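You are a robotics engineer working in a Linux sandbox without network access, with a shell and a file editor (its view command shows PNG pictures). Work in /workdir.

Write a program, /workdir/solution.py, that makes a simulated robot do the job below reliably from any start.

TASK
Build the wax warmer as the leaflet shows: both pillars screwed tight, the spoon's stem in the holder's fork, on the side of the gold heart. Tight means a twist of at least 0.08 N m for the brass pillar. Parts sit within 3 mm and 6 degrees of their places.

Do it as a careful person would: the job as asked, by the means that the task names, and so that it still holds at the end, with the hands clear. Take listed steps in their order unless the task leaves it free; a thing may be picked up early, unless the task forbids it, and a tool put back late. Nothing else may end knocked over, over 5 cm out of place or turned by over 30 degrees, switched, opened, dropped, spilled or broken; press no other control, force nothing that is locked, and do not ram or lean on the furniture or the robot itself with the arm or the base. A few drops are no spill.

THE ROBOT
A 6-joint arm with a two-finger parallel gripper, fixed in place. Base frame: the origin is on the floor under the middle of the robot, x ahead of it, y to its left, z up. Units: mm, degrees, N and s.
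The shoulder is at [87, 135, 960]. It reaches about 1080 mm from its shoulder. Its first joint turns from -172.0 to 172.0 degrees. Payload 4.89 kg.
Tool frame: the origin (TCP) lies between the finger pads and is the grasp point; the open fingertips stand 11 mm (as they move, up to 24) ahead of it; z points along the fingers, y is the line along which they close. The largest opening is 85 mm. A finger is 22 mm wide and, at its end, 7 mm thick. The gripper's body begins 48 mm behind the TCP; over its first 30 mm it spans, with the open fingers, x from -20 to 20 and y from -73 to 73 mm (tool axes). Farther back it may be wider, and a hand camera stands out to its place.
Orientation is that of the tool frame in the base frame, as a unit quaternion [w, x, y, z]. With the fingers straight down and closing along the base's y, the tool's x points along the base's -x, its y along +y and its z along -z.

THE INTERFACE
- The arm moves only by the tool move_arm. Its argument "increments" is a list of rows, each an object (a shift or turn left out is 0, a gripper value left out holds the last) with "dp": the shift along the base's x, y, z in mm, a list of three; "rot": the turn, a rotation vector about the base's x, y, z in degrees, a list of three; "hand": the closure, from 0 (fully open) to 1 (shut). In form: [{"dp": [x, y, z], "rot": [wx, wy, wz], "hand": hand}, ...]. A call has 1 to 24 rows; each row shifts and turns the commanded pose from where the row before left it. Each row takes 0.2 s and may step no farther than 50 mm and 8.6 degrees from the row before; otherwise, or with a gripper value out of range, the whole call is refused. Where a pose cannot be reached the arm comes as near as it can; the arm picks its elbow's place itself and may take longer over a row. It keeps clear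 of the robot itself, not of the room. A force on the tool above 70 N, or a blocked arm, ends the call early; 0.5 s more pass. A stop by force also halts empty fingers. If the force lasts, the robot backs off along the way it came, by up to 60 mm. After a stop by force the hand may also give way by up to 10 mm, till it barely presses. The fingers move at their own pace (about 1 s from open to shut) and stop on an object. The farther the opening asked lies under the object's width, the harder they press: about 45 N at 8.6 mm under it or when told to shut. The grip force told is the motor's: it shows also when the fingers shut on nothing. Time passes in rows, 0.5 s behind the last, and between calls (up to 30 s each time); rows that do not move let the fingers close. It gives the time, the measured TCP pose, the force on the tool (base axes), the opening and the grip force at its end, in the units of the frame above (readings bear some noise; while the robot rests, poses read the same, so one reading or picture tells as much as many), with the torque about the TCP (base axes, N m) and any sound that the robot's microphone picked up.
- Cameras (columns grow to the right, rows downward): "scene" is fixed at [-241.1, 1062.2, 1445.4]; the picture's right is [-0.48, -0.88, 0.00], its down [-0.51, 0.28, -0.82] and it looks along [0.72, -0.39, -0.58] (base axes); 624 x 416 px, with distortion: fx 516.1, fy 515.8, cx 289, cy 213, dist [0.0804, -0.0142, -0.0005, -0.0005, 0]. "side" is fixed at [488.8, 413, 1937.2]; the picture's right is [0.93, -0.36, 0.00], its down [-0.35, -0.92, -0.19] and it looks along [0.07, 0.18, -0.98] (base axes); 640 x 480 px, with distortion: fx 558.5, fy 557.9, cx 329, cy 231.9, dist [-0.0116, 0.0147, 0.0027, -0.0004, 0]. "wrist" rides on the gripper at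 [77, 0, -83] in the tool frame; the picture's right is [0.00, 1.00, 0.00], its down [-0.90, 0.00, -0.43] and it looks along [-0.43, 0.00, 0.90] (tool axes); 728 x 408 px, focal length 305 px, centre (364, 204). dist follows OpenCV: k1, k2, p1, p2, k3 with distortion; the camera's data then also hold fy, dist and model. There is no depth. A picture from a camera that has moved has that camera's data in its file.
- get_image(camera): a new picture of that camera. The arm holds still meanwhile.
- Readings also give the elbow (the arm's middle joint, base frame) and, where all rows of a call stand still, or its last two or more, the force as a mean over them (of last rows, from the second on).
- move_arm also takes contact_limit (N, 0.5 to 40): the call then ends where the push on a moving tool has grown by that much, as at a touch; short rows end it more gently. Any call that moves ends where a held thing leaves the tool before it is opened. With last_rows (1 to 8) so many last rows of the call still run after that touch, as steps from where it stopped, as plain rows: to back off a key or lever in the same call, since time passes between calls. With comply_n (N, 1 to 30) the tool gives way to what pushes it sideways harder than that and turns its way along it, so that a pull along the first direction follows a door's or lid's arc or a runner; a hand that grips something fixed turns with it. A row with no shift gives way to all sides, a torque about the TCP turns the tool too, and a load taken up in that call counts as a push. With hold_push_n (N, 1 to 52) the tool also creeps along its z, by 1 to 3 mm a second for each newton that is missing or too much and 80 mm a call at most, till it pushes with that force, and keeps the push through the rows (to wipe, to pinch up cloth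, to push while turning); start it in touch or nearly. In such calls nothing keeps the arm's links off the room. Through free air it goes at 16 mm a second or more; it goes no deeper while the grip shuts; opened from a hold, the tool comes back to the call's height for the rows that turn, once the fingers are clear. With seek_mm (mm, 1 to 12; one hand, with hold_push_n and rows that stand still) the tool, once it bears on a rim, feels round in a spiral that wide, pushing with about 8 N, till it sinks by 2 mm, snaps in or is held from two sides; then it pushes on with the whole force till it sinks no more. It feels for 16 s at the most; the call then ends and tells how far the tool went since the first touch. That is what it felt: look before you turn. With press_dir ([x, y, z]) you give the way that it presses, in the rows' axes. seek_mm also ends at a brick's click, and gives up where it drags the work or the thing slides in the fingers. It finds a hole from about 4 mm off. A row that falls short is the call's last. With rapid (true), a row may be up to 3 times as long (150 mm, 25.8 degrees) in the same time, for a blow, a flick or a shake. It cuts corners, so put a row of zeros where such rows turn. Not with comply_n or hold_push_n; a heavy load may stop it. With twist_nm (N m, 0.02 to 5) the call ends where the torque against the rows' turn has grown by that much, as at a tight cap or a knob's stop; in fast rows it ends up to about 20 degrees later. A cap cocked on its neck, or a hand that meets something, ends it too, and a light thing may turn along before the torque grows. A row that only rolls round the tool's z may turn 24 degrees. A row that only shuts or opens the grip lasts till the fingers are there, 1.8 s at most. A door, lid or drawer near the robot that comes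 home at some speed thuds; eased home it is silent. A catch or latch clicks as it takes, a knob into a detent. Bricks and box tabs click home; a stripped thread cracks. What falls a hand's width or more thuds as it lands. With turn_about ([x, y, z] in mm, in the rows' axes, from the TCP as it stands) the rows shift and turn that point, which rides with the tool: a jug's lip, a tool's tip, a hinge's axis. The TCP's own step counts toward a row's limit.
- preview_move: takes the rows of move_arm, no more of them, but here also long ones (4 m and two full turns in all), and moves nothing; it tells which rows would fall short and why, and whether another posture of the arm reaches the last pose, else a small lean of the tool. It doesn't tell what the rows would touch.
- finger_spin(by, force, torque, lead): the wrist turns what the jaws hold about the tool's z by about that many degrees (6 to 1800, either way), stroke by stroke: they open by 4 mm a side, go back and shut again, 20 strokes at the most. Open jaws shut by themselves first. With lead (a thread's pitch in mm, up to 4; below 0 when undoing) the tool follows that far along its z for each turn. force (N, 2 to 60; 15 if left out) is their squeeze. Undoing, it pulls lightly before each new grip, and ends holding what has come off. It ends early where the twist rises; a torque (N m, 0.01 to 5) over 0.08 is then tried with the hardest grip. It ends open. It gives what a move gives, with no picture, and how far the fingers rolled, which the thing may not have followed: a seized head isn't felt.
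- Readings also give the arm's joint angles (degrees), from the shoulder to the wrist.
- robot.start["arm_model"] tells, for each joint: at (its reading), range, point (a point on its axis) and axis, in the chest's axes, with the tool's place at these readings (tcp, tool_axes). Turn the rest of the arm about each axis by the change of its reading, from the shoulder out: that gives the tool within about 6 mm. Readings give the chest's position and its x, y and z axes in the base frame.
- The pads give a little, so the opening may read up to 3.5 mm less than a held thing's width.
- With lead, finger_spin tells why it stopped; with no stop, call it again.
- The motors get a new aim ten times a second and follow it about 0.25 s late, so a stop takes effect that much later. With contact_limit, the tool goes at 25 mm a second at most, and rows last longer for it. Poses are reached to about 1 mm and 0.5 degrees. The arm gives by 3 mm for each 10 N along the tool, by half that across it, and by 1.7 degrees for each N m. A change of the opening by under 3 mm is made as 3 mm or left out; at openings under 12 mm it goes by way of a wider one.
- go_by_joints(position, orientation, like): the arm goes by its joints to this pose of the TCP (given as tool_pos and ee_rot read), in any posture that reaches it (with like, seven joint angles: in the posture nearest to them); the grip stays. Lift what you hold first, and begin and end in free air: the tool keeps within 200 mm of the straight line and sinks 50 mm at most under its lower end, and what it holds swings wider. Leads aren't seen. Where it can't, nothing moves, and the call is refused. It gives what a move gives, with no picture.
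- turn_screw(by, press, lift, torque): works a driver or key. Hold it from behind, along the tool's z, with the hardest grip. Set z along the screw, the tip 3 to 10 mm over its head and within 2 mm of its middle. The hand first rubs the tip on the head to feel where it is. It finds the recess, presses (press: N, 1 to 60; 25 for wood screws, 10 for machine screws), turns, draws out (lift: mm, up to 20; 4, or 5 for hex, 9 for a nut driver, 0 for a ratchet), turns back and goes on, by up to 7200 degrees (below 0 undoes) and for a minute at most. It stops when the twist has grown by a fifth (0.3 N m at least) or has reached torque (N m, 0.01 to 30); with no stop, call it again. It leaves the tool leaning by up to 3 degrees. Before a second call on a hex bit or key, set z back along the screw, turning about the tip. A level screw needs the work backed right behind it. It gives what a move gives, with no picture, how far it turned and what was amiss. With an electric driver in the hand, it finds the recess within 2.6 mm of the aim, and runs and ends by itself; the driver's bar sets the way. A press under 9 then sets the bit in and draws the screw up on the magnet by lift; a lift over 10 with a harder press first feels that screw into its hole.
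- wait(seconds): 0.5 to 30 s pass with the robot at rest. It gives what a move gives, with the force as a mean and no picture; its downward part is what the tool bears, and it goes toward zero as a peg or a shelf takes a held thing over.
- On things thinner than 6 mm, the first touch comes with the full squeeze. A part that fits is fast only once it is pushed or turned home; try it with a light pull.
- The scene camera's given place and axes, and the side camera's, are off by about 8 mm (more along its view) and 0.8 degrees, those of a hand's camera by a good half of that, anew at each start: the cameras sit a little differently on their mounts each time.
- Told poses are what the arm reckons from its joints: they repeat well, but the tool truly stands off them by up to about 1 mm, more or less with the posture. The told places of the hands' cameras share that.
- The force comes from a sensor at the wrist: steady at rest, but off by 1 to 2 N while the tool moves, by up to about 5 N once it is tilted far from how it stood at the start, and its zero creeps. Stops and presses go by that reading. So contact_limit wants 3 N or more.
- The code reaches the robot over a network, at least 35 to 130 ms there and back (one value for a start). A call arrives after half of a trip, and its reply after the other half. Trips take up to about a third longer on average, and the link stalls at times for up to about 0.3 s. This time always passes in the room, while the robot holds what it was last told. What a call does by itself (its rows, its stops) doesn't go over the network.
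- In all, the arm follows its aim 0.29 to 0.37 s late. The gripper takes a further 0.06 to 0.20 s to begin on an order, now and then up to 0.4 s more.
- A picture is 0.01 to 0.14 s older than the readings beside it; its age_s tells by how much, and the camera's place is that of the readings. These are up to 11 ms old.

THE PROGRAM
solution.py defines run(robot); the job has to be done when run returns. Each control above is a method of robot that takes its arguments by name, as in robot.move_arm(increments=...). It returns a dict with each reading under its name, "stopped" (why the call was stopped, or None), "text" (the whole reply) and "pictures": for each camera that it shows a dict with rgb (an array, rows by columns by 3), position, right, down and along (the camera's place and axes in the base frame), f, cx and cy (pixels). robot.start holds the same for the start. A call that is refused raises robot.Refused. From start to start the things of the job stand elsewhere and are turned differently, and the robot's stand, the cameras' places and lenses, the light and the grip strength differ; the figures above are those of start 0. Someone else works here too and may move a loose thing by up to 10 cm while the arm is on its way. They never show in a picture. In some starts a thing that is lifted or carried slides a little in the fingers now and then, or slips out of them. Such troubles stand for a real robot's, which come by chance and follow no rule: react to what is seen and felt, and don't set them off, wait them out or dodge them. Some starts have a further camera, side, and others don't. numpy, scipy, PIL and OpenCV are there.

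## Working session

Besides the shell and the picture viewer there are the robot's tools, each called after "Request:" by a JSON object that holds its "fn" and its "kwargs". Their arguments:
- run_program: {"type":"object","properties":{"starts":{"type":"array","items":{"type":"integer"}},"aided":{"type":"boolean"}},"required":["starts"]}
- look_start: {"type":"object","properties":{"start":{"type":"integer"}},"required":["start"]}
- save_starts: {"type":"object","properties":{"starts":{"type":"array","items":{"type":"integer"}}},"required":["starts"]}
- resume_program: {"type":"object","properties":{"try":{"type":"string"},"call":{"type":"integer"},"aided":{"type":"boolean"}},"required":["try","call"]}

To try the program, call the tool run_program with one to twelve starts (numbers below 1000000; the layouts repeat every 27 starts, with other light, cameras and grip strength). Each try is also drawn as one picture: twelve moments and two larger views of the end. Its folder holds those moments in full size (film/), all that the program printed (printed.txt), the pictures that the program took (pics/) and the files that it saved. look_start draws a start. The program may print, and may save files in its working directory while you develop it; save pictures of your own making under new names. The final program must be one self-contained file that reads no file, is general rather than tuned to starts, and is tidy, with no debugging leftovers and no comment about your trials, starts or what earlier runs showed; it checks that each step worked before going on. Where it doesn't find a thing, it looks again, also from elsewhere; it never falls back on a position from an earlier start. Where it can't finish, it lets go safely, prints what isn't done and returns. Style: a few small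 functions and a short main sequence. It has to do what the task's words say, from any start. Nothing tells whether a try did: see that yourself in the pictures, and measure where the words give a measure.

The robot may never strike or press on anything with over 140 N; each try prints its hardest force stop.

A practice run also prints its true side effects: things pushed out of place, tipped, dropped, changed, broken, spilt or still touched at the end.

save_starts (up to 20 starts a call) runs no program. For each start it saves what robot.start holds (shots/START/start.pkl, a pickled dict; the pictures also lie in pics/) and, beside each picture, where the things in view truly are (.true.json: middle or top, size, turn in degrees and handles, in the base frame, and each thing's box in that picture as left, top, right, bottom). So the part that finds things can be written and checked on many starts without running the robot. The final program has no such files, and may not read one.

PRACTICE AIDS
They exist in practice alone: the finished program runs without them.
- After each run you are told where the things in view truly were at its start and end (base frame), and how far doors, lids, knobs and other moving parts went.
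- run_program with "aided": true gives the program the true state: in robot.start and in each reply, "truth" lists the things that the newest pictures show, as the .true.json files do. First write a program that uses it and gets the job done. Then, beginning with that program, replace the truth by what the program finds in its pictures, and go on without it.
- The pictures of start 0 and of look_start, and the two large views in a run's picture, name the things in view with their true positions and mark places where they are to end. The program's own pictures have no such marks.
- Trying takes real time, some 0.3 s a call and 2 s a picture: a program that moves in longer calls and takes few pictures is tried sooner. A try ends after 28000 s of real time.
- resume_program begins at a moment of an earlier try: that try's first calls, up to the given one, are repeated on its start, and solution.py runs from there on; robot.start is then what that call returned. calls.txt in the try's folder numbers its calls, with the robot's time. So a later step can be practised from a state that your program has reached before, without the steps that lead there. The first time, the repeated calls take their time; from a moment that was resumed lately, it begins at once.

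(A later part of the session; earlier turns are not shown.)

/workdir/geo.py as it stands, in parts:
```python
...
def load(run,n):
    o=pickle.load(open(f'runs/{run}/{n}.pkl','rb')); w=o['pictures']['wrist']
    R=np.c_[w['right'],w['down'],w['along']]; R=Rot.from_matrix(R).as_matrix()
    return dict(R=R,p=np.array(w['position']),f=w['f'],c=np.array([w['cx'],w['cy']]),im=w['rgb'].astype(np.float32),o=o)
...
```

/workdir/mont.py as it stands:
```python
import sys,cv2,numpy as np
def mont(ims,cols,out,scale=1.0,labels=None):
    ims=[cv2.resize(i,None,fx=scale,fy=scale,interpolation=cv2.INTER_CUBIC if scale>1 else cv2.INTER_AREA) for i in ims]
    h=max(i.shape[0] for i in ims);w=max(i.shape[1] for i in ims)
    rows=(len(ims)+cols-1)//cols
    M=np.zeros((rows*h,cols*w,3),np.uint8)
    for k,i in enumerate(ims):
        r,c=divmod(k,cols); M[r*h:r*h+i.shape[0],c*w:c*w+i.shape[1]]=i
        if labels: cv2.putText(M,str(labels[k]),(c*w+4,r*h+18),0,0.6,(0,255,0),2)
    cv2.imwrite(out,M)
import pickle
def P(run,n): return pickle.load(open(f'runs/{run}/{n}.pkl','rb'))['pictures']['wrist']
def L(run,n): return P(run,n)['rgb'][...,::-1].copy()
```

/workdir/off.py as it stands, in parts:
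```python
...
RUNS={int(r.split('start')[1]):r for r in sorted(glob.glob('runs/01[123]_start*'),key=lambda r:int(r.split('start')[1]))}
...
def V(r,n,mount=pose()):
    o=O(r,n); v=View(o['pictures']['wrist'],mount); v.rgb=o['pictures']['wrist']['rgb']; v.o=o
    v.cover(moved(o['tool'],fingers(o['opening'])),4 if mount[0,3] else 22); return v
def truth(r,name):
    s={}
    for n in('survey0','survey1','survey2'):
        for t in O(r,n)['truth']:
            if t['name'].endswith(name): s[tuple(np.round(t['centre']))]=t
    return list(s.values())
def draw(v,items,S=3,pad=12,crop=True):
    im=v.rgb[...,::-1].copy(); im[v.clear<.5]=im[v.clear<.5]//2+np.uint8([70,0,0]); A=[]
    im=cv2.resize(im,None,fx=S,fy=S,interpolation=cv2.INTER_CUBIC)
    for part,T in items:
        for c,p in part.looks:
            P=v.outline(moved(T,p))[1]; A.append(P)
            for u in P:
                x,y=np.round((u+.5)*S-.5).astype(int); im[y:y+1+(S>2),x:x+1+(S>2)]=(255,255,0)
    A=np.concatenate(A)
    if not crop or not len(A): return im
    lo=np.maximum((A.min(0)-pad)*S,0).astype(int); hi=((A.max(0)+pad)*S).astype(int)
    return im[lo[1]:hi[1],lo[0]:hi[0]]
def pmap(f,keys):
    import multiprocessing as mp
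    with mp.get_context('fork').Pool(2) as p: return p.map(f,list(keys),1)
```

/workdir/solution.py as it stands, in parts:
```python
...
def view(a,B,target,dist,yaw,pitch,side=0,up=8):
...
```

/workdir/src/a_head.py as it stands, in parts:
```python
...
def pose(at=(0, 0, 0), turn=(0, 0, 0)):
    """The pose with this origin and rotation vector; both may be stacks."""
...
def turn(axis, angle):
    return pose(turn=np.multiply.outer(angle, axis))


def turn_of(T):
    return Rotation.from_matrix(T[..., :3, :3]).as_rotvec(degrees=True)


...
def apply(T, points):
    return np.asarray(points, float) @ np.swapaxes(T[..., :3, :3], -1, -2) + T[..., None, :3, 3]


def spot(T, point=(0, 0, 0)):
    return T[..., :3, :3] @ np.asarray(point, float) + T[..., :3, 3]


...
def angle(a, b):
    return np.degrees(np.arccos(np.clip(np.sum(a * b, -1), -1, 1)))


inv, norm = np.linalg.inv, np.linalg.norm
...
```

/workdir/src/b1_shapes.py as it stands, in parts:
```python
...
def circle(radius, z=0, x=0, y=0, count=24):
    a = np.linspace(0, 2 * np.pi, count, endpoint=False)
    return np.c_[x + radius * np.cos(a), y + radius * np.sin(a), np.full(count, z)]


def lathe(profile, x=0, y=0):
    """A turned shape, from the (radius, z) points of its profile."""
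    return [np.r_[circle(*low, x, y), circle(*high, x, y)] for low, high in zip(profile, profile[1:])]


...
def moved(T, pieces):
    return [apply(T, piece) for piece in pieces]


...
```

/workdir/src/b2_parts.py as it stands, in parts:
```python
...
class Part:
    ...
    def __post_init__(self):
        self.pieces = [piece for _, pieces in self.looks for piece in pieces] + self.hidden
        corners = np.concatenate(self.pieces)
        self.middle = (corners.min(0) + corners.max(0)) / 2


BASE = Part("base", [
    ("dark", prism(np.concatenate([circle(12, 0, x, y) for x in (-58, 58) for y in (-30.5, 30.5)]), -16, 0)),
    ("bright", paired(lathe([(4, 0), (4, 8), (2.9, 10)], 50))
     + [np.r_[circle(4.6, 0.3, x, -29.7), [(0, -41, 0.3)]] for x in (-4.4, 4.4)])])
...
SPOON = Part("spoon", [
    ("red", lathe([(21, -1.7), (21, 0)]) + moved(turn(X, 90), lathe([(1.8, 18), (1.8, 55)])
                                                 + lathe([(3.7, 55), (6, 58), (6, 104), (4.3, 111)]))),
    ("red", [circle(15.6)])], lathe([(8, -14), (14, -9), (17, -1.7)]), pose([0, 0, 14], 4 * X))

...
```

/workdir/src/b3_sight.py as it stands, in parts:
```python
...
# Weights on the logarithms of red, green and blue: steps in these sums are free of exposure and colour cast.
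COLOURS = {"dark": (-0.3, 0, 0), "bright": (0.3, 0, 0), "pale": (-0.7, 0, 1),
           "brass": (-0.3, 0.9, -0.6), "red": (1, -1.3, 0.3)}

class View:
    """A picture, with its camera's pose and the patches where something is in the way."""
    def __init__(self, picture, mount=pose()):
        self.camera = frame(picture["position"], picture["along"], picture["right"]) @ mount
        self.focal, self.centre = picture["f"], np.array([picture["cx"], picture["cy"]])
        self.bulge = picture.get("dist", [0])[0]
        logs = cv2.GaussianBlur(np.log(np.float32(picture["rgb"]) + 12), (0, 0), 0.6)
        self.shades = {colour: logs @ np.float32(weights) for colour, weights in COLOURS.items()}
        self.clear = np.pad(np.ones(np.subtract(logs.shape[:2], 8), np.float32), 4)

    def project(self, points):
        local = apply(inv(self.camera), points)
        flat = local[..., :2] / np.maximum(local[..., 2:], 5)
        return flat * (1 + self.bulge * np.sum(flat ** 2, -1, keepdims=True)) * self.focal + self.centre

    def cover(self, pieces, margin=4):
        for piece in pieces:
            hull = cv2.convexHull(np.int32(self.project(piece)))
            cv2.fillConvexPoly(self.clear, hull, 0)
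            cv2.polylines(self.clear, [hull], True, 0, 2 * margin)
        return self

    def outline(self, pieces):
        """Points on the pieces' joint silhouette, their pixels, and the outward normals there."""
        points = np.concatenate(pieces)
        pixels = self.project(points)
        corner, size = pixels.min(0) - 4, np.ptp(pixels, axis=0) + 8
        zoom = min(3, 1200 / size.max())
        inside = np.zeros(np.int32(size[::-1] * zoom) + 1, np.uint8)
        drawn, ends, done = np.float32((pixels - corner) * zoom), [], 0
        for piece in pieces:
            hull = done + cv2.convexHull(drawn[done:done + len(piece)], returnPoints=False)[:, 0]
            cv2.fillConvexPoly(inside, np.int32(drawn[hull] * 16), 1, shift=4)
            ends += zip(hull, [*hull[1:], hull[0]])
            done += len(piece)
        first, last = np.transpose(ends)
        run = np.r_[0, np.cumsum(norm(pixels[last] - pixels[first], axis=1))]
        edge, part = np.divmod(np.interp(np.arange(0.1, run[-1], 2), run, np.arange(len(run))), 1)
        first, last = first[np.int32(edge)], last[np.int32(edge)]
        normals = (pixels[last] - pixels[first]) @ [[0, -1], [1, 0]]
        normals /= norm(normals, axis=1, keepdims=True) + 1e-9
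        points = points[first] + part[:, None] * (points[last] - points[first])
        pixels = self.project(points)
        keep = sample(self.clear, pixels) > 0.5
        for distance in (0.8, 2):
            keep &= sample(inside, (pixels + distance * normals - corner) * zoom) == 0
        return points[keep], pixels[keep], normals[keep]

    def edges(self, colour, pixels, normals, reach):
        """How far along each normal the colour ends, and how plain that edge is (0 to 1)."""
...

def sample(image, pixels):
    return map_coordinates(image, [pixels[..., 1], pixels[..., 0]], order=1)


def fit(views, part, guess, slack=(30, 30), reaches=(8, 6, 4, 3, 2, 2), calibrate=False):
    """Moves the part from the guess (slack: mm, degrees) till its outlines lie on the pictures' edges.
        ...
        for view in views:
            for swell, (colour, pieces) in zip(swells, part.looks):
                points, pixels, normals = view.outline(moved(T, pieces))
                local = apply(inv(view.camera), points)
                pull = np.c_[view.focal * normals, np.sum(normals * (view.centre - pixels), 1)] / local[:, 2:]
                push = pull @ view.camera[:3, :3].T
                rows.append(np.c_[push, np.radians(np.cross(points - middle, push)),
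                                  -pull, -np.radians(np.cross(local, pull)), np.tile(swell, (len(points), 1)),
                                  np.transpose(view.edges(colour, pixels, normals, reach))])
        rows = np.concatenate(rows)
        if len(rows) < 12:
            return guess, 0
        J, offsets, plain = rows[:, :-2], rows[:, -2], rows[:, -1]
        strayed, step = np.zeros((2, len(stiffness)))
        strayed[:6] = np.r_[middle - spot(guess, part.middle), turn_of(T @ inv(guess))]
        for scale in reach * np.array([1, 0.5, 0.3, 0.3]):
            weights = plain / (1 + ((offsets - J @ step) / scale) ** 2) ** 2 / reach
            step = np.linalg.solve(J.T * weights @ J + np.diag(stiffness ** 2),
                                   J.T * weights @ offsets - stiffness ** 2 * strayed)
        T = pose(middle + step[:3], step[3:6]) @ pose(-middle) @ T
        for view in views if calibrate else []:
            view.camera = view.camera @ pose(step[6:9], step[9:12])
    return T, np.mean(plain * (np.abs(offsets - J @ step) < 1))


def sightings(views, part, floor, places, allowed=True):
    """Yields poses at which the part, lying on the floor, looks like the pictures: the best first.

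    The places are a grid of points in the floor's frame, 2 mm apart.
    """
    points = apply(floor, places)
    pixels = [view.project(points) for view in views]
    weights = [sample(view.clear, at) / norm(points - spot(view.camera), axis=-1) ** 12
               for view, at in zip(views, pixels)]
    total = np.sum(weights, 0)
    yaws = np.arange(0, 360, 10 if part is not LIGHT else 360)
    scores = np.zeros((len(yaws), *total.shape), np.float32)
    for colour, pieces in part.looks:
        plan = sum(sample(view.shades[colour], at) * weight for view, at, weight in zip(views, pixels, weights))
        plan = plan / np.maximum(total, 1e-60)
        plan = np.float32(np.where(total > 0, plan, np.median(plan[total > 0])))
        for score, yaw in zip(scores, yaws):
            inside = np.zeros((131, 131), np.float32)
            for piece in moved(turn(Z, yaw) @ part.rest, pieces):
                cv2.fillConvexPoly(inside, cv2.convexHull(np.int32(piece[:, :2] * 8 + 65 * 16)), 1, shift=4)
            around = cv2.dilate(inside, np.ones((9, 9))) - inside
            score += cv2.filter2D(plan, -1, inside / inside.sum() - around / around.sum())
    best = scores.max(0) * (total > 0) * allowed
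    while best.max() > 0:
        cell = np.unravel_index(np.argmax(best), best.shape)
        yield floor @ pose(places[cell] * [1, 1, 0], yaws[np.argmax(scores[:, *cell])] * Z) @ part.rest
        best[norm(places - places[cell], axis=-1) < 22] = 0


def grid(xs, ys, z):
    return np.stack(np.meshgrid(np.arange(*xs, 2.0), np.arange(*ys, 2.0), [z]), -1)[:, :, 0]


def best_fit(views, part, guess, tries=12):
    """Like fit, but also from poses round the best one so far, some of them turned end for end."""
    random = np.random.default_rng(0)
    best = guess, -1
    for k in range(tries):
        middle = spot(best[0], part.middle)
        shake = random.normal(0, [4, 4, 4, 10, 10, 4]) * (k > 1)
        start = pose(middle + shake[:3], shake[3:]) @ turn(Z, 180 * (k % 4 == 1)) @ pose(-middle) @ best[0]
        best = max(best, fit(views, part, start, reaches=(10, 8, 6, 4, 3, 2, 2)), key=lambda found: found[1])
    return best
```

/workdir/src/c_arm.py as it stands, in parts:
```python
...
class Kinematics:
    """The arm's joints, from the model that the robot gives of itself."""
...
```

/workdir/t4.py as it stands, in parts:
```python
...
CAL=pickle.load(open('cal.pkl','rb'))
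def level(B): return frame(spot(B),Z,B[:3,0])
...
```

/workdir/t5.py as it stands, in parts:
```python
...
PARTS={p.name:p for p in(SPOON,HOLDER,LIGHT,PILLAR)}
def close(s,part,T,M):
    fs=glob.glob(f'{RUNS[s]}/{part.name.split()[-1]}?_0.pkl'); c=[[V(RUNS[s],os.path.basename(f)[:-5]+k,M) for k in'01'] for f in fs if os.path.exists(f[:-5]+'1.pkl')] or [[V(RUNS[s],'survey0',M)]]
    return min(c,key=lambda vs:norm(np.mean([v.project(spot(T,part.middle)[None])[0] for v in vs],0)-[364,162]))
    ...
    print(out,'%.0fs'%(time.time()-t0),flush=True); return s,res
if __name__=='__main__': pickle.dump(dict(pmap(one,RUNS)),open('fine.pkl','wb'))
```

View /workdir/v/a.png

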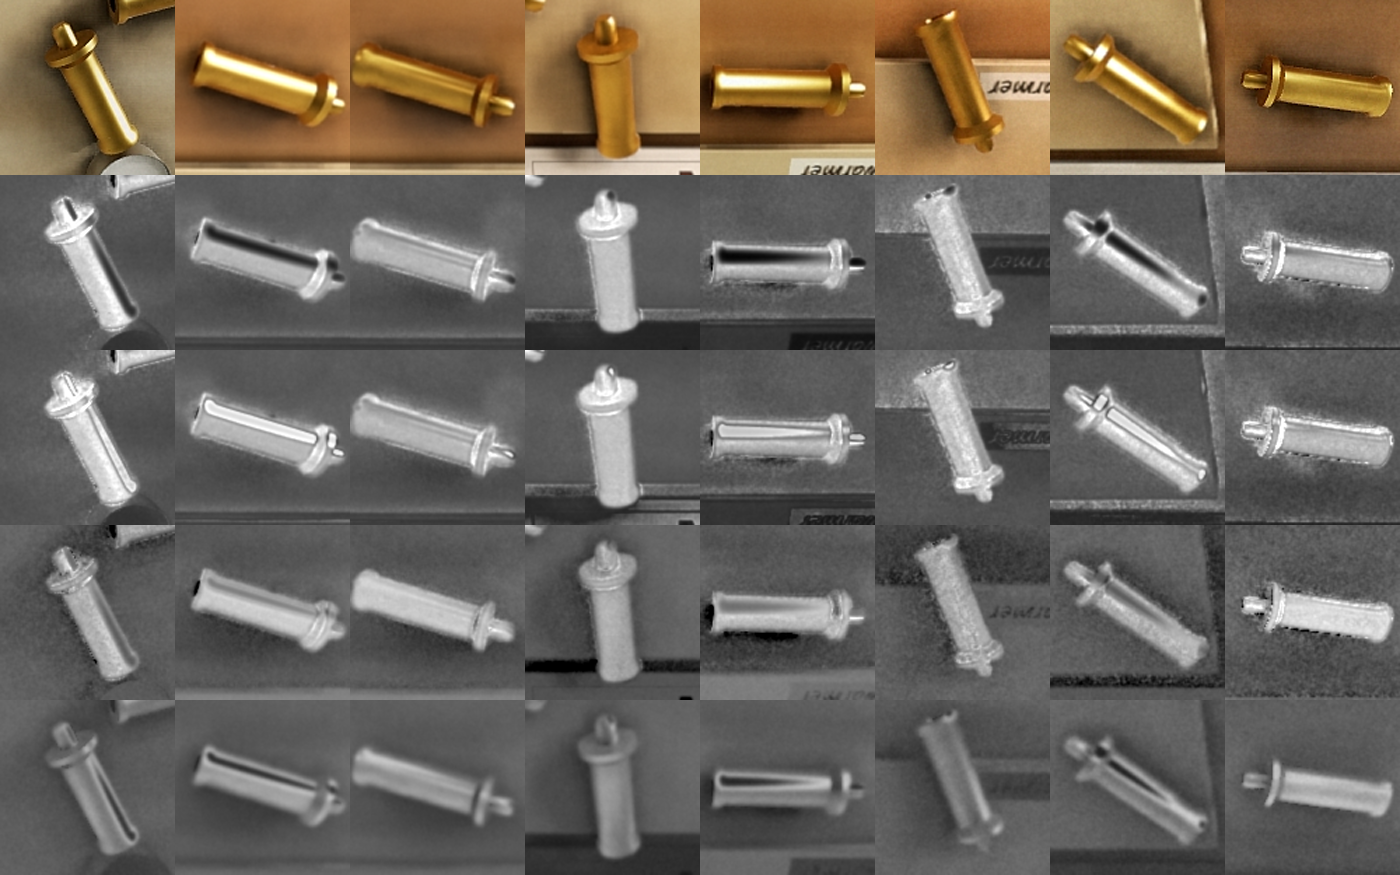

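```bash
cd /workdir; cat > t8.py <<'E'
from t5 import *
M=pose([-2.91,-0.25,1.66],[-0.11,0.3,-0.4]); vs=[]
for k in range(7):
    o=O('runs/004_start2',f'holder{k}'); v=View(o['pictures']['wrist'],M); v.rgb=o['pictures']['wrist']['rgb']; vs.append(v)
T,q=fit(vs,HOLDER,pose([691,514,768],-45*Z)); print(q,spot(T),turn_of(T))
ims=[]
for y in(-42,36):
  for v in vs[:7]:
    t,q=fit([v],HOLDER,T,(1,.5),(2,2)); im=draw(v,[(HOLDER,t)],5,crop=False); u=(v.project(spot(t,[0,y,5])[None])[0]+.5)*5
    ims.append(cv2.getRectSubPix(im,(200*1,300),tuple(np.round(u))))
mont(ims,7,'v/a.png')
E
python3 t8.py
```

```text
0.7423918741526203 [692.73 515.49 768.5 ] [  0.67  -0.71 -44.41]
```

View /workdir/v/a.png

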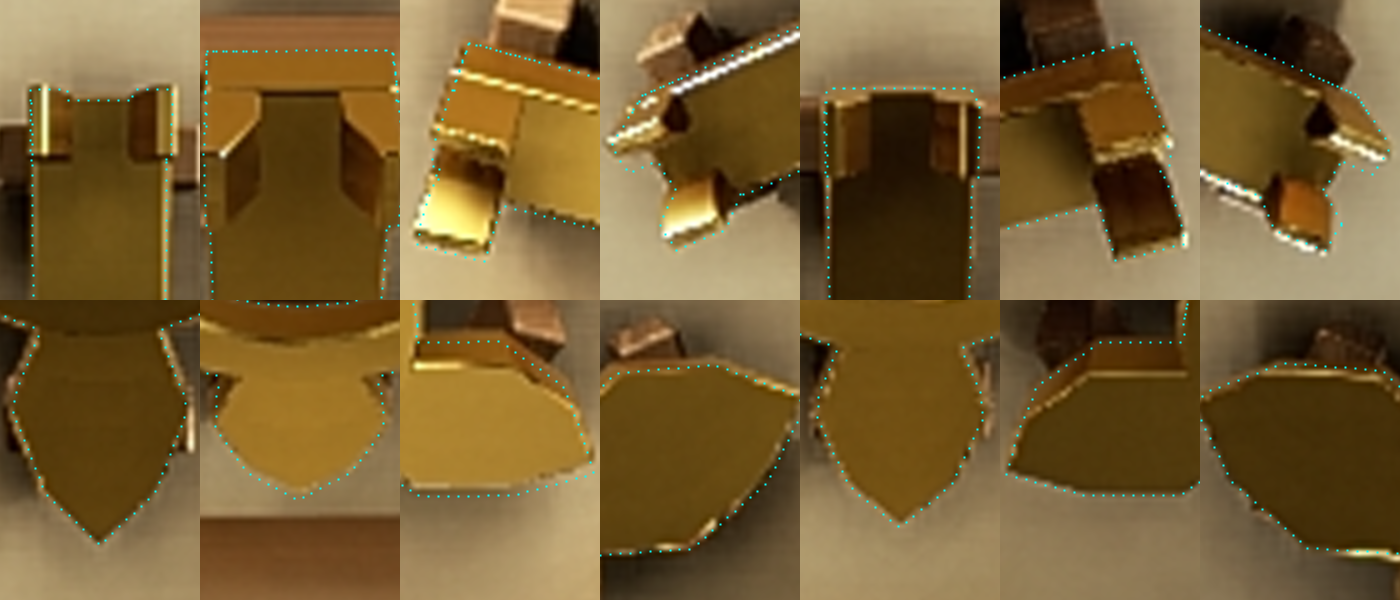

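```bash
cd /workdir; python3 - <<'E'
s=open('src/b3_sight.py').read()
s=s.replace('''        self.clear = np.pad''','''        glint = np.clip((cv2.blur(picture["rgb"][..., 1], (3, 3)) - 170.0) / 40, 0, 1)
        closed = cv2.morphologyEx(self.shades["brass"], cv2.MORPH_CLOSE, disc(6))
        self.shades["brass"] += glint * (closed - self.shades["brass"])
        self.clear = np.pad''')
s=s.replace('''def sample(image''','''def disc(radius):
    return cv2.getStructuringElement(cv2.MORPH_ELLIPSE, (2 * radius + 1,) * 2)


def sample(image''')
s=s.replace("np.ones((9, 9))","disc(4)")
open('src/b3_sight.py','w').write(s)
E
cat > t9.py <<'E'
from t5 import *
F=pickle.load(open('fine.pkl','rb'))
def same(part,A,B,mm,deg): return norm(spot(A,part.middle)-spot(B,part.middle))<mm and angle(A[:3,2],B[:3,2])<deg and (part in(LIGHT,PILLAR) or angle(A[:3,1],B[:3,1])<deg)
def gt(s):
    R=[]
    for name,T,T2,q,q2 in F[s]:
        part=PARTS[name]; cv=close(s,part,T,CAL[s][1]); G=[T,T2]
        if s==19 and part is SPOON: G=[pose(spot(T),a*Z)@part.rest@pose([0,0,-14]) for a in range(0,360,30)]
        R.append((name,*max((best_fit(cv,part,g,20) for g in G),key=lambda a:a[1])))
    return s,R
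def bench(s):
    R=[];rg=np.random.default_rng(s)
    for name,T,q in GT[s]:
        part=PARTS[name]; cv=close(s,part,T,CAL[s][1]); m=spot(T,part.middle); ok=[]; bad=0
        if len(cv)<2: continue
        t,q=fit(cv,part,T,reaches=(3,2,2))
        for k in range(12):
            g=pose(m+rg.normal(0,3,3),rg.normal(0,[10,10,5]))@turn(Z,180*(k>=9))@pose(-m)@T; t2,q2=fit(cv,part,g,reaches=REACH)
            good=same(part,t,t2,1.2,5)
            if k<9: ok.append(good)
            if not same(part,t,t2,2.5,10): bad=max(bad,q2)
        tr=min(truth(RUNS[s],name),key=lambda a:norm(m-a['centre']))
        R.append((name,s,np.mean(ok),q,q-bad,abs(angle(t[:3,2],Z)-tr['tilt'])))
    return R
def report(names=PARTS):
    R=sum(pmap(bench,RUNS),[])
    for n in names:
        A=np.array([r[1:] for r in R if r[0]==n]); w=np.argmin(A[:,1]); g=np.argmin(A[:,3])
        print(f'  {n:10} conv {A[:,1].mean():.2f} min {A[w,1]:.2f}(s{A[w,0]:.0f}) sup {A[:,2].mean():.2f} min {A[:,2].min():.2f} margin min {A[g,3]:.2f}(s{A[g,0]:.0f}) tilt {A[:,4].mean():.1f} max {A[:,4].max():.1f}')
REACH=(10,8,6,4,3,2,2)
if not os.path.exists('gt.pkl'): pickle.dump(dict(pmap(gt,RUNS)),open('gt.pkl','wb'))
GT=pickle.load(open('gt.pkl','rb'))
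if __name__=='__main__':
    report()
    COLOURS.update(brass=(-.6,1.2,-.6),pale=(-1,0,1),red=(1,-1.6,.6)); report()
    COLOURS.update(brass=(0,.6,-.6),pale=(-.85,0,1),red=(1,-1,0)); report()
E
time python3 t9.py
```

```text
  spoon      conv 0.76 min 0.33(s25) sup 0.86 min 0.70 margin min 0.06(s20) tilt 0.5 max 1.5
  holder     conv 0.96 min 0.22(s16) sup 0.72 min 0.63 margin min 0.05(s5) tilt 0.7 max 1.7
  tea light  conv 0.98 min 0.78(s23) sup 0.94 min 0.88 margin min 0.26(s9) tilt 2.1 max 5.1
  pillar     conv 0.93 min 0.22(s10) sup 0.88 min 0.65 margin min 0.00(s10) tilt 0.7 max 3.2
  spoon      conv 0.73 min 0.33(s13) sup 0.88 min 0.70 margin min 0.04(s20) tilt 0.5 max 1.0
  holder     conv 0.97 min 0.22(s16) sup 0.74 min 0.65 margin min 0.05(s16) tilt 0.7 max 1.5
  tea light  conv 0.91 min 0.00(s6) sup 0.96 min 0.81 margin min 0.29(s9) tilt 1.4 max 4.2
  pillar     conv 0.94 min 0.00(s10) sup 0.88 min 0.54 margin min -0.03(s10) tilt 0.6 max 2.1
  spoon      conv 0.72 min 0.33(s9) sup 0.82 min 0.68 margin min 0.02(s3) tilt 0.6 max 2.8
  holder     conv 0.95 min 0.22(s16) sup 0.70 min 0.62 margin min 0.05(s22) tilt 0.8 max 1.8
  tea light  conv 0.94 min 0.00(s18) sup 0.95 min 0.85 margin min 0.28(s9) tilt 1.9 max 4.7
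  pillar     conv 0.89 min 0.00(s23) sup 0.87 min 0.59 margin min -0.01(s16) tilt 0.7 max 3.1
real	1m55.102s
user	3m42.506s
sys	0m1.497s
```

```bash
cd /workdir; cat > t6.py <<'E'
from t9 import *
ims=[];lab=[]
for a in sys.argv[3:]:
    s,k,j=map(int,a.split(',')); name,T,q=GT[s][k]; part=PARTS[name]; M=CAL[s][1]
    v=close(s,part,T,M)[j] if j<2 else V(RUNS[s],f'survey{j-2}',M)
    im=draw(v,[(part,T)],int(sys.argv[2]),8 if j<2 else 40); ims.append(im[:520,:700]); lab.append(a+' %.2f'%q)
mont(ims,int(sys.argv[1]),'v/a.png',1,lab)
E
python3 t6.py 3 2 20,0,0 20,0,1 25,0,0 25,0,1 10,3,0 10,4,0
```

```text
(no output)
```

View /workdir/v/a.png

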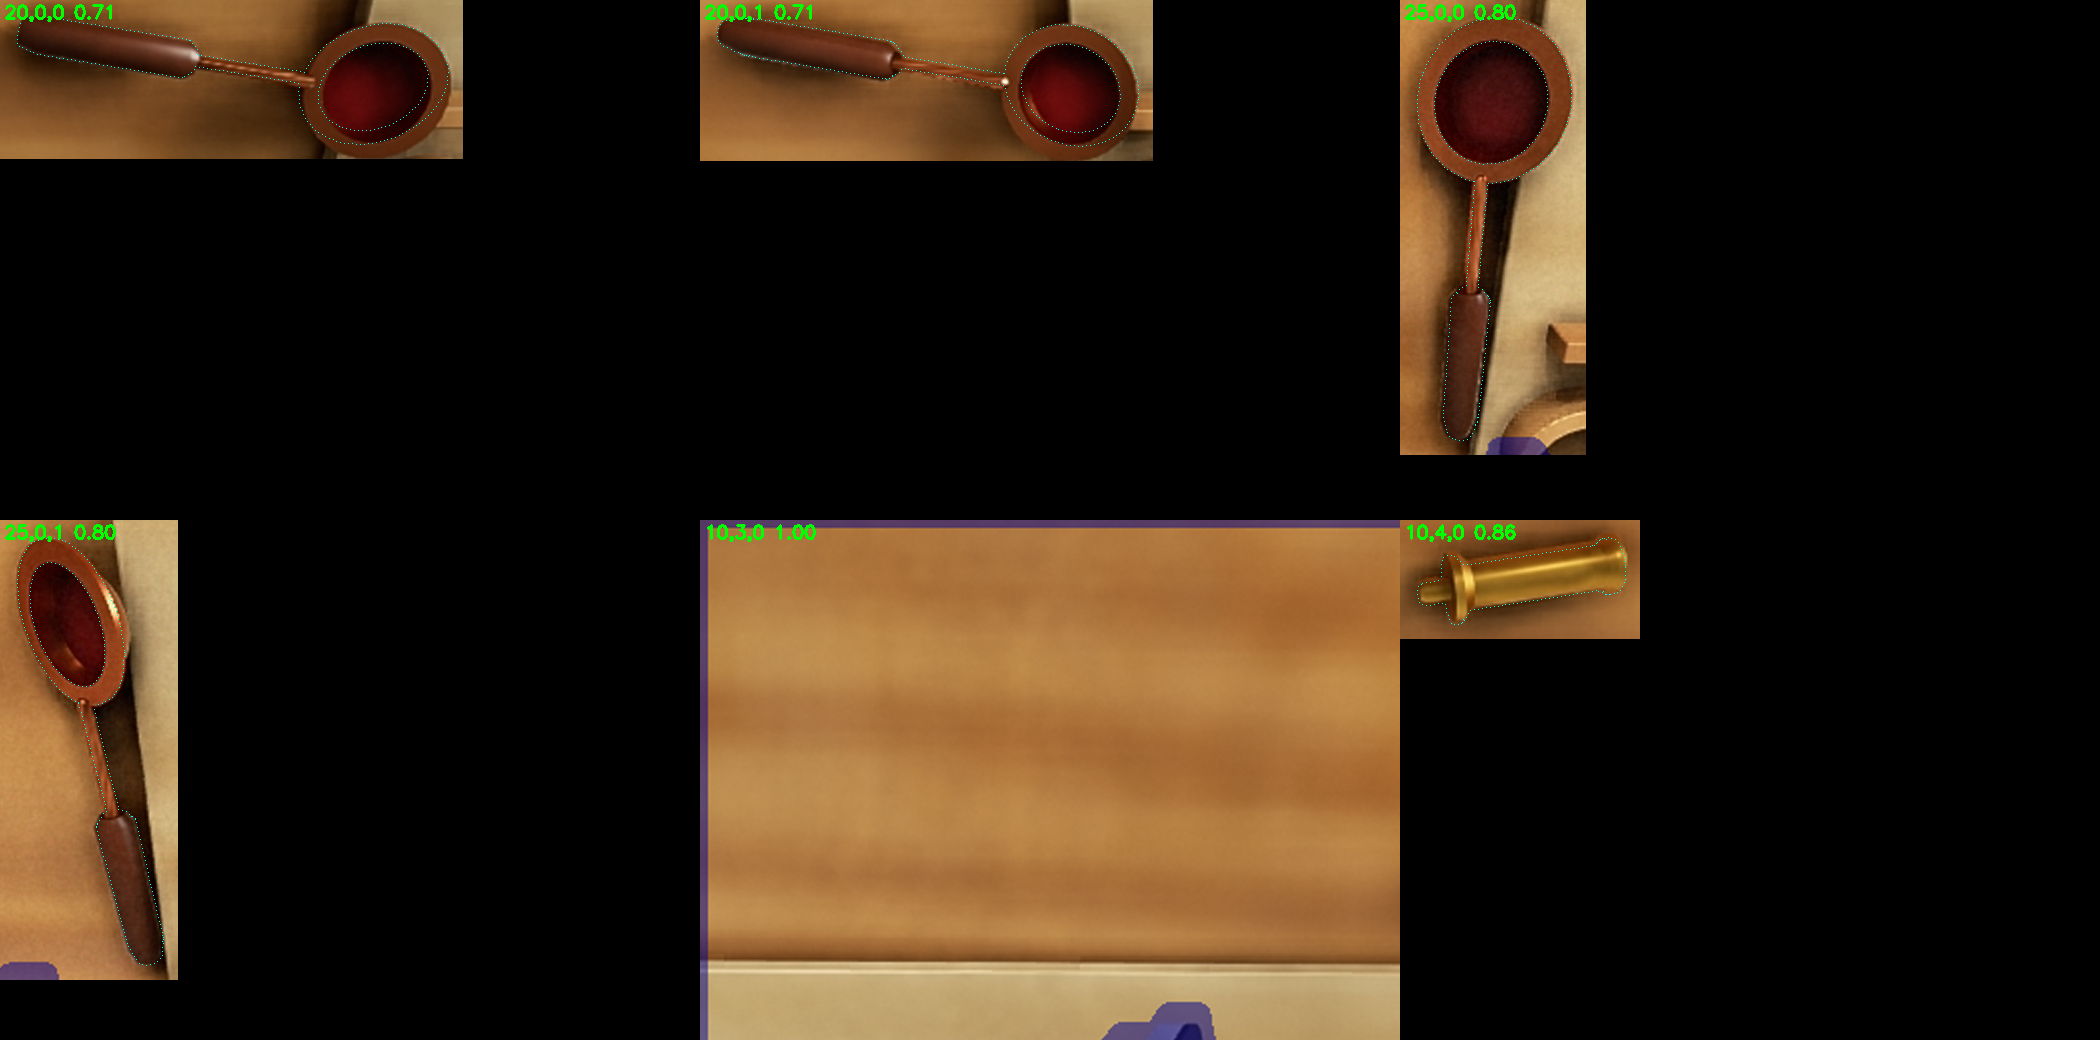

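```bash
cd /workdir; python3 - <<'E'
s=open('src/b3_sight.py').read()
s=s.replace('''COLOURS = {"dark": (-0.3, 0, 0), "bright": (0.3, 0, 0), "pale": (-0.7, 0, 1),
           "brass": (-0.3, 0.9, -0.6), "red": (1, -1.3, 0.3)}''','''COLOURS = {"dark": (0, -0.3, 0), "bright": (0, 0.3, 0), "pale": (-0.75, 0, 1),
           "brass": (-0.5, 1.1, -0.6), "red": (1, -1.6, 0.6)}''')
s=s.replace('''        keep = sample(self.clear, pixels) > 0.5
        for distance in (0.8, 2):
            keep &= sample(inside, (pixels + distance * normals - corner) * zoom) == 0
''','''        keep = ~sample(inside, (pixels + np.multiply.outer([0.8, 2], normals) - corner) * zoom).any(0)
''')
s=s.replace('''                                  np.transpose(view.edges(colour, pixels, normals, reach))])
        rows = np.concatenate(rows)
        if len(rows) < 12:
            return guess, 0
        J, offsets, plain = rows[:, :-2], rows[:, -2], rows[:, -1]
''','''                                  np.transpose(view.edges(colour, pixels, normals, reach)), sample(view.clear, pixels)])
        rows = np.concatenate(rows)
        J, (offsets, plain, clear) = rows[:, :-3], rows[:, -3:].T
''')
s=s.replace("weights = plain / (1","weights = clear * plain / (1")
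s=s.replace("return T, np.mean(plain * (np.abs(offsets - J @ step) < 1))","return T, np.sum(clear * plain * (np.abs(offsets - J @ step) < 1)) / np.sum(np.maximum(clear, 0.1))")
s=s.replace("[4, 4, 4, 10, 10, 4]","[4, 4, 4, 14, 14, 4]")
s=s.replace('''    def cover(self''','''    def shows(self, point):
        return sample(self.clear, self.project([point]))[0] > 0.5

    def cover(self''')
open('src/b3_sight.py','w').write(s)
s=open('src/b2_parts.py').read()
s=s.replace('("red", [circle(15.6)])','("dark", [circle(15.6)])')
open('src/b2_parts.py','w').write(s)
s=open('off.py').read()
s=s.replace("[1]; A.append(P)","[1]; P=P[sample(v.clear,P)>.5]; A.append(P)")
open('off.py','w').write(s)
s=open('t9.py').read()
s=s[:s.index("    COLOURS.update")]
open('t9.py','w').write(s)
E
rm gt.pkl; python3 t5.py | awk -F'|' '{print $1 $2}' | paste - - ; python3 t9.py; python3 - <<'E'
import os; os.chdir('/workdir')
from off import *
st=pickle.load(open('shots/0/start.pkl','rb')); k=Kinematics(st); print(apply(inv(k.tool),k.points).round(0), k.range)
out=[]
for s in range(40):
    st=pickle.load(open(f'shots/{s}/start.pkl','rb')); import json
    v=View(st['pictures']['scene']); tj=[t for f in glob.glob(f'shots/{s}/pics/*.true.json') for t in (lambda j:j['things'] if isinstance(j,dict) else j)(json.load(open(f))) if t['name']=='iron warmer base']
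    g=next(sightings([v],BASE,pose([0,0,775]),grid((100,1000),(-900,900),0)))
    out.append((s,np.round(spot(g)[:2]-tj[0]['centre'][:2]).astype(int).tolist() if tj else spot(g)[:2].tolist(),int(round(turn_of(g)[2]))%180))
print(out)
E
```

```text
 1 sp 0.68 0.94 d4/28 e[1 0 0] t0	 0 sp 0.68 0.89 d3/27 e[1 0 2] t0
 3 sp 0.71 0.86 d2/17 e[0 2 1] t1	 4 sp 0.66 0.93 d2/26 e[0 0 2] t1
 5 sp 0.65 0.89 d2/16 e[ 0 -1  1] t0	 6 sp 0.75 0.89 d1/9 e[0 0 1] t0
 7 sp 0.89 0.92 d1/0 e[ 1 -1  2] t-1	 8 sp 0.93 0.96 d1/1 e[0 0 0] t0
10 sp 0.86 0.90 d1/1 e[1 0 1] t-0	 9 sp 0.67 0.86 d3/20 e[0 0 0] t0
11 sp 0.76 0.91 d1/8 e[-1 -1  1] t-1	12 sp 0.89 0.94 d1/1 e[0 0 1] t0
13 sp 0.51 0.81 d1/20 e[-1  0  0] t-0	14 sp 0.85 0.94 d1/3 e[-1  0  1] t0
15 sp 0.79 0.83 d1/1 e[-1  0  2] t-0	16 sp 0.62 0.80 d2/27 e[0 1 1] t2
17 sp 0.66 0.94 d1/23 e[ 0 -1  1] t1	18 sp 0.67 0.83 d0/1 e[-1  1  1] t1
19 sp 0.68 0.89 d3/18 e[0 0 1] t0	20 sp 0.88 0.69 d2/23 e[-2 -2 -3] t0
21 sp 0.78 0.92 d1/8 e[0 0 0] t0	22 sp 0.87 0.92 d1/0 e[ 1  0 -1] t-0
23 sp 0.90 0.91 d1/1 e[0 1 2] t0	24 sp 0.69 0.91 d3/35 e[1 0 1] t0
25 sp 0.64 0.76 d3/7 e[-1  2  1] t1	
  spoon      conv 0.76 min 0.33(s25) sup 0.88 min 0.69 margin min 0.08(s20) tilt 0.5 max 1.0
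  holder     conv 0.99 min 0.89(s9) sup 0.73 min 0.65 margin min 0.05(s5) tilt 0.7 max 1.5
  tea light  conv 0.95 min 0.11(s18) sup 0.94 min 0.87 margin min 0.24(s9) tilt 2.0 max 5.2
  pillar     conv 0.94 min 0.00(s10) sup 0.88 min 0.63 margin min -0.01(s10) tilt 0.7 max 2.9
[[ 500.  -36.   69.]
 [ 472.   99.   69.]
 [ 491.  -30. -356.]
 [ 123. -105. -242.]
 [  98.   20. -242.]
 [   0.   -0. -142.]] [[-170.  170.]
 [ -95.  112.]
 [   2.  164.]
 [ -66.  273.]
 [-170.  170.]
 [-175.  175.]]
[(0, [646.0, 610.0], 130), (1, [680.0, 840.0], 20), (2, [352, 39], 100), (3, [824.0, 608.0], 120), (4, [-414, -446], 170), (5, [-134, 375], 170), (6, [104.0, 138.0], 170), (7, [972.0, 626.0], 130), (8, [992.0, 578.0], 10), (9, [622.0, 892.0], 100), (10, [550.0, 692.0], 130), (11, [538.0, 888.0], 10), (12, [436.0, 876.0], 120), (13, [980.0, 668.0], 140), (14, [216.0, 442.0], 130), (15, [838.0, 674.0], 120), (16, [108.0, 74.0], 20), (17, [552.0, 898.0], 90), (18, [988.0, 646.0], 170), (19, [586.0, 618.0], 140), (20, [-387, 167], 110), (21, [512.0, 892.0], 100), (22, [754.0, 898.0], 20), (23, [-374, 212], 100), (24, [318.0, 382.0], 150), (25, [-18, 316], 150), (26, [974.0, 494.0], 170), (27, [298.0, 506.0], 30), (28, [262.0, 318.0], 150), (29, [878.0, 656.0], 100), (30, [-423, -501], 110), (31, [300, 66], 120), (32, [-492, -365], 170), (33, [642.0, 646.0], 170), (34, [702.0, 538.0], 130), (35, [100.0, -66.0], 0), (36, [-256, -274], 150), (37, [992.0, 550.0], 10), (38, [552.0, 622.0], 140), (39, [316, 63], 110)]
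```

```bash
cd /workdir; python3 - <<'E'
from off import *
out=[]
for s in range(40):
    st=pickle.load(open(f'shots/{s}/start.pkl','rb')); p=st['pictures']['scene']; a=np.array(p['along']); q=p['position']+a*(775-p['position'][2])/a[2]
    b=truth(RUNS[s%27],'base')[0]['centre'] if s%27 in RUNS else [0,0]
    out.append(np.round(q[:2]-b[:2]).astype(int).tolist() if b[0] else None)
print(out)
for s in RUNS:
    v=V(RUNS[s],'first'); b=truth(RUNS[s],'base')[0]['centre']; t0=time.time()
    g=next(sightings([v],BASE,pose([600,570,775]),grid((-300,300),(-300,300),0))); T,q=best_fit([v],BASE,g,4)
    print(s,np.round(spot(T,BASE.middle)-b).astype(int),turn_of(T).round().astype(int),'%.2f'%q,end=' | ')
E
```

```text
[[-43, -15], [100, -33], None, [-94, 83], [73, 75], [179, 99], [4, -17], [-88, 132], [11, 48], [109, 38], [-24, 23], [4, 18], [24, 91], [61, 44], [-106, 152], [52, 107], [-4, -44], [143, -6], [-86, 161], [-92, 148], [33, 75], [-112, 96], [-67, 73], [-11, 106], [38, 24], [13, 63], None, [-46, 103], [96, -72], None, [164, 75], [-54, 107], [4, 53], [110, 24], [-17, -12], [-126, 147], [-25, 75], [-147, 107], [-111, 111], [44, 95]]
0 [-2  0 10] [ -1   0 -45] 0.91 | 1 [ 1 -7  3] [ -1   0 -45] 0.89 | 3 [296  77  -3] [ 3 36 70] 0.42 | 4 [193 160   4] [-60 -58  25] 0.23 | 5 [ 2 -4 -4] [  1   0 -45] 0.77 | 6 [ 5 -5 -3] [ -1  -1 -45] 0.93 | 7 [ 4 -2  4] [  0  -1 -46] 0.94 | 8 [ 1 -1  0] [ -1   0 -45] 0.89 | 9 [ 0  0 -1] [ -1  -1 -45] 0.88 | 10 [ 6 -2 -9] [ -1   0 -45] 0.93 | 11 [345 133   7] [-2  1 -9] 0.25 | 12 [301  66 -16] [-11  20 109] 0.33 | 13 [ 6 -3 -9] [ -1   0 -45] 0.94 | 14 [319  66 -17] [  3  11 -45] 0.30 | 15 [324  59 -18] [  2   0 -60] 0.28 | 16 [-5  1 10] [ -1   0 -45] 0.95 | 17 [297  59  15] [-13  16 -72] 0.34 | 18 [-3 -5 15] [  0   0 -45] 0.93 | 19 [ 2 -2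  0] [  0   0 -45] 0.90 | 20 [303  97  -2] [13 40 35] 0.53 | 21 [ 2  1 -6] [  1   1 -45] 0.80 | 22 [ 96 397  -1] [20 24 76] 0.26 | 23 [ 1 -1  7] [  0  -1 -46] 0.87 | 24 [3 5 1] [ -1  -1 -46] 0.86 | 25 [122 369  28] [-14 -10  21] 0.32 | 
```

```bash
cd /workdir; python3 - <<'E'
s=open('src/b3_sight.py').read()
s=s.replace('''def best_fit(views, part, guess, tries=12):''','''def best_fit(views, part, guess, tries=14):''')
s=s.replace('''        best = max(best, fit(views, part, start, reaches=(10, 8, 6, 4, 3, 2, 2)), key=lambda found: found[1])''','''        reaches = (10, 8, 6, 4, 3, 3, 2, 2)[3 * (k % 3 == 0):]
        best = max(best, fit(views, part, start, reaches=reaches), key=lambda found: found[1])''')
s=s.replace("norm(places - places[cell], axis=-1) < 22","norm(places - places[cell], axis=-1) < part.size / 2")
s=s.replace("def sightings(views, part, floor, places, allowed=True):","def sightings(views, part, floor, places):").replace(" * allowed","")
open('src/b3_sight.py','w').write(s)
s=open('src/b2_parts.py').read()
s=s.replace('''        self.middle = (corners.min(0) + corners.max(0)) / 2''','''        self.middle, self.size = (corners.min(0) + corners.max(0)) / 2, np.ptp(corners, axis=0).max()''')
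s=s.replace('''    ("red", lathe([(21, -1.7), (21, 0)]) + moved(turn(X, 90), lathe([(1.8, 18), (1.8, 55)])
                                                 + lathe([(3.7, 55), (6, 58), (6, 104), (4.3, 111)]))),
    ("dark", [circle(15.6)])], lathe([(8, -14), (14, -9), (17, -1.7)]), pose([0, 0, 14], 4 * X))''','''    ("red", moved(turn(X, 90), lathe([(1.8, 20), (1.8, 55)]) + lathe([(3.7, 55), (6, 58), (6, 104), (4.3, 111)]))),
    ("wine", [circle(15.6)])], lathe([(8, -14), (17, -1.7)]) + lathe([(21, -1.7), (21, 0)]), pose([0, 0, 14], 4 * X))''')
open('src/b2_parts.py','w').write(s)
s=open('src/b3_sight.py').read()
s=s.replace('"red": (1, -1.6, 0.6)}','"red": (1, -1.6, 0.6), "wine": (0.15, -0.55, 0.15)}')
open('src/b3_sight.py','w').write(s)
E
rm gt.pkl; python3 t5.py | awk -F'|' '{print $1 $2}' | paste - - ; python3 t9.py; python3 - <<'E'
from off import *
from itertools import islice
for s in RUNS:
    v=V(RUNS[s],'first'); b=truth(RUNS[s],'base')[0]['centre']; t0=time.time()
    for k,g in enumerate(islice(sightings([v],BASE,pose([600,570,775]),grid((-300,300),(-300,300),0)),12)):
        T,q=best_fit([v],BASE,g,6)
        if q>.7: break
    print(s,k,int(norm(spot(T,BASE.middle)-b)),'%.2f'%q,end=' | ')
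E
```

```text
 1 sp 0.91 0.89 d0/1 e[1 0 0] t-1	 0 sp 0.39 0.34 d5/6 e[-6 56  5] t-5
 3 sp 0.40 0.47 d3/21 e[-36  26  -2] t5	 4 sp 0.85 0.89 d1/0 e[0 0 1] t1
 6 sp 0.43 0.44 d3/3 e[-10  13   1] t2	 5 sp 0.81 0.86 d1/5 e[ 0 -1  1] t0
 8 sp 0.39 0.45 d8/12 e[-14  50   4] t1	 7 sp 0.85 0.88 d1/1 e[ 1 -1  2] t-0
 9 sp 0.42 0.47 d2/1 e[-15  10   0] t1	10 sp 0.39 0.45 d15/8 e[41 52  0] t0
11 sp 0.89 0.95 d0/0 e[-1 -1  1] t-0	12 sp 0.89 0.94 d1/0 e[0 0 1] t0
13 sp 0.63 0.77 d1/1 e[-1  0  0] t-0	14 sp 0.42 0.41 d5/19 e[32 45  1] t0
15 sp 0.41 0.39 d13/3 e[ 5 28  1] t0	16 sp 0.38 0.37 d3/9 e[20 55  4] t-1
17 sp 0.90 0.96 d1/1 e[ 0 -2  1] t1	18 sp 0.76 0.84 d0/1 e[ 3 -3  7] t92
20 sp 0.85 0.93 d0/0 e[ 0 -1 -1] t1	19 sp 0.42 0.43 d14/14 e[-46  13   3] t0
21 sp 0.41 0.29 d5/9 e[-25  15   4] t-1	22 sp 0.87 0.87 d1/0 e[ 1  0 -1] t0
23 sp 0.89 0.93 d1/0 e[0 1 2] t0	24 sp 0.86 0.87 d1/1 e[1 0 1] t0
25 sp 0.74 0.81 d0/1 e[-1  2  1] t0	
  spoon      conv 0.71 min 0.00(s8) sup 0.67 min 0.30 margin min -0.01(s21) tilt 5.3 max 92.1
  holder     conv 0.99 min 0.78(s16) sup 0.73 min 0.64 margin min 0.05(s5) tilt 0.7 max 1.6
  tea light  conv 0.90 min 0.00(s6) sup 0.95 min 0.87 margin min 0.04(s6) tilt 1.8 max 5.1
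  pillar     conv 0.95 min 0.33(s10) sup 0.88 min 0.64 margin min -0.00(s10) tilt 0.8 max 3.1
0 0 10 0.91 | 1 0 7 0.90 | 3 2 4 0.78 | 4 1 5 0.75 | 5 0 6 0.77 | 6 0 7 0.93 | 7 0 6 0.94 | 8 0 1 0.89 | 9 0 1 0.88 | 10 0 11 0.93 | 11 3 8 0.85 | 12 1 5 0.79 | 13 0 11 0.94 | 14 1 7 0.87 | 15 2 10 0.81 | 16 0 11 0.95 | 17 1 6 0.84 | 18 0 15 0.93 | 19 0 2 0.90 | 20 2 4 0.81 | 21 0 6 0.80 | 22 2 10 0.74 | 23 0 7 0.87 | 24 0 6 0.88 | 25 3 10 0.74 | 
```

```bash
cd /workdir; sed -i 's/"wine": (0.15, -0.55, 0.15)/"wine": (0.45, -0.9, 0.27)/; s|< part.size / 2|< 10 + part.size / 5|' src/b3_sight.py; python3 t5.py | awk -F'|' '{print $1 $2}' | paste - - ; python3 - <<'E'
from t5 import *
F=pickle.load(open('fine.pkl','rb')); ims=[]
for s in (0,3,8,10):
    B,M=CAL[s]; B=level(B); vs=[V(RUNS[s],f'survey{k}',M).cover(moved(B,BACKDROP),0) for k in range(3)]
    g=list(islice(sightings(vs,SPOON,B@pose(BOARD*Z),grid((-480,520),(-330,200),10)),2)); ims.append(draw(vs[2],[(SPOON,g[0])],2,40))
mont(ims,4,'v/a.png')
E
```

```text
 1 sp 0.91 0.89 d0/1 e[1 0 0] t-1	 0 sp 0.85 0.85 d1/3 e[1 0 2] t-1
 3 sp 0.40 0.45 d3/5 e[-36  26  -2] t5	 4 sp 0.83 0.88 d1/1 e[0 0 1] t1
 5 sp 0.81 0.85 d1/4 e[ 0 -1  1] t1	 6 sp 0.85 0.85 d0/1 e[0 0 1] t0
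 7 sp 0.85 0.88 d1/1 e[ 1 -1  2] t-1	 8 sp 0.91 0.94 d1/1 e[0 0 0] t0
 9 sp 0.84 0.88 d1/0 e[0 0 0] t0	10 sp 0.89 0.91 d1/2 e[1 0 1] t0
11 sp 0.89 0.95 d0/1 e[-1 -1  1] t-0	12 sp 0.90 0.94 d1/0 e[0 0 1] t0
13 sp 0.63 0.75 d1/1 e[-1  0  0] t-0	14 sp 0.89 0.91 d1/1 e[-1  0  1] t-0
15 sp 0.77 0.81 d1/1 e[-1  0  2] t0	16 sp 0.81 0.87 d1/1 e[0 1 1] t0
17 sp 0.90 0.96 d1/1 e[ 0 -2  1] t0	18 sp 0.75 0.84 d1/1 e[ 3 -3  7] t92
19 sp 0.85 0.86 d0/1 e[0 0 1] t0	20 sp 0.85 0.93 d0/1 e[ 0 -1 -1] t1
21 sp 0.86 0.89 d0/1 e[0 0 0] t-0	22 sp 0.87 0.87 d1/1 e[ 1  0 -1] t0
23 sp 0.89 0.93 d1/0 e[0 1 2] t0	24 sp 0.86 0.87 d1/2 e[1 0 1] t0
25 sp 0.74 0.81 d0/1 e[-1  2  1] t0	
```

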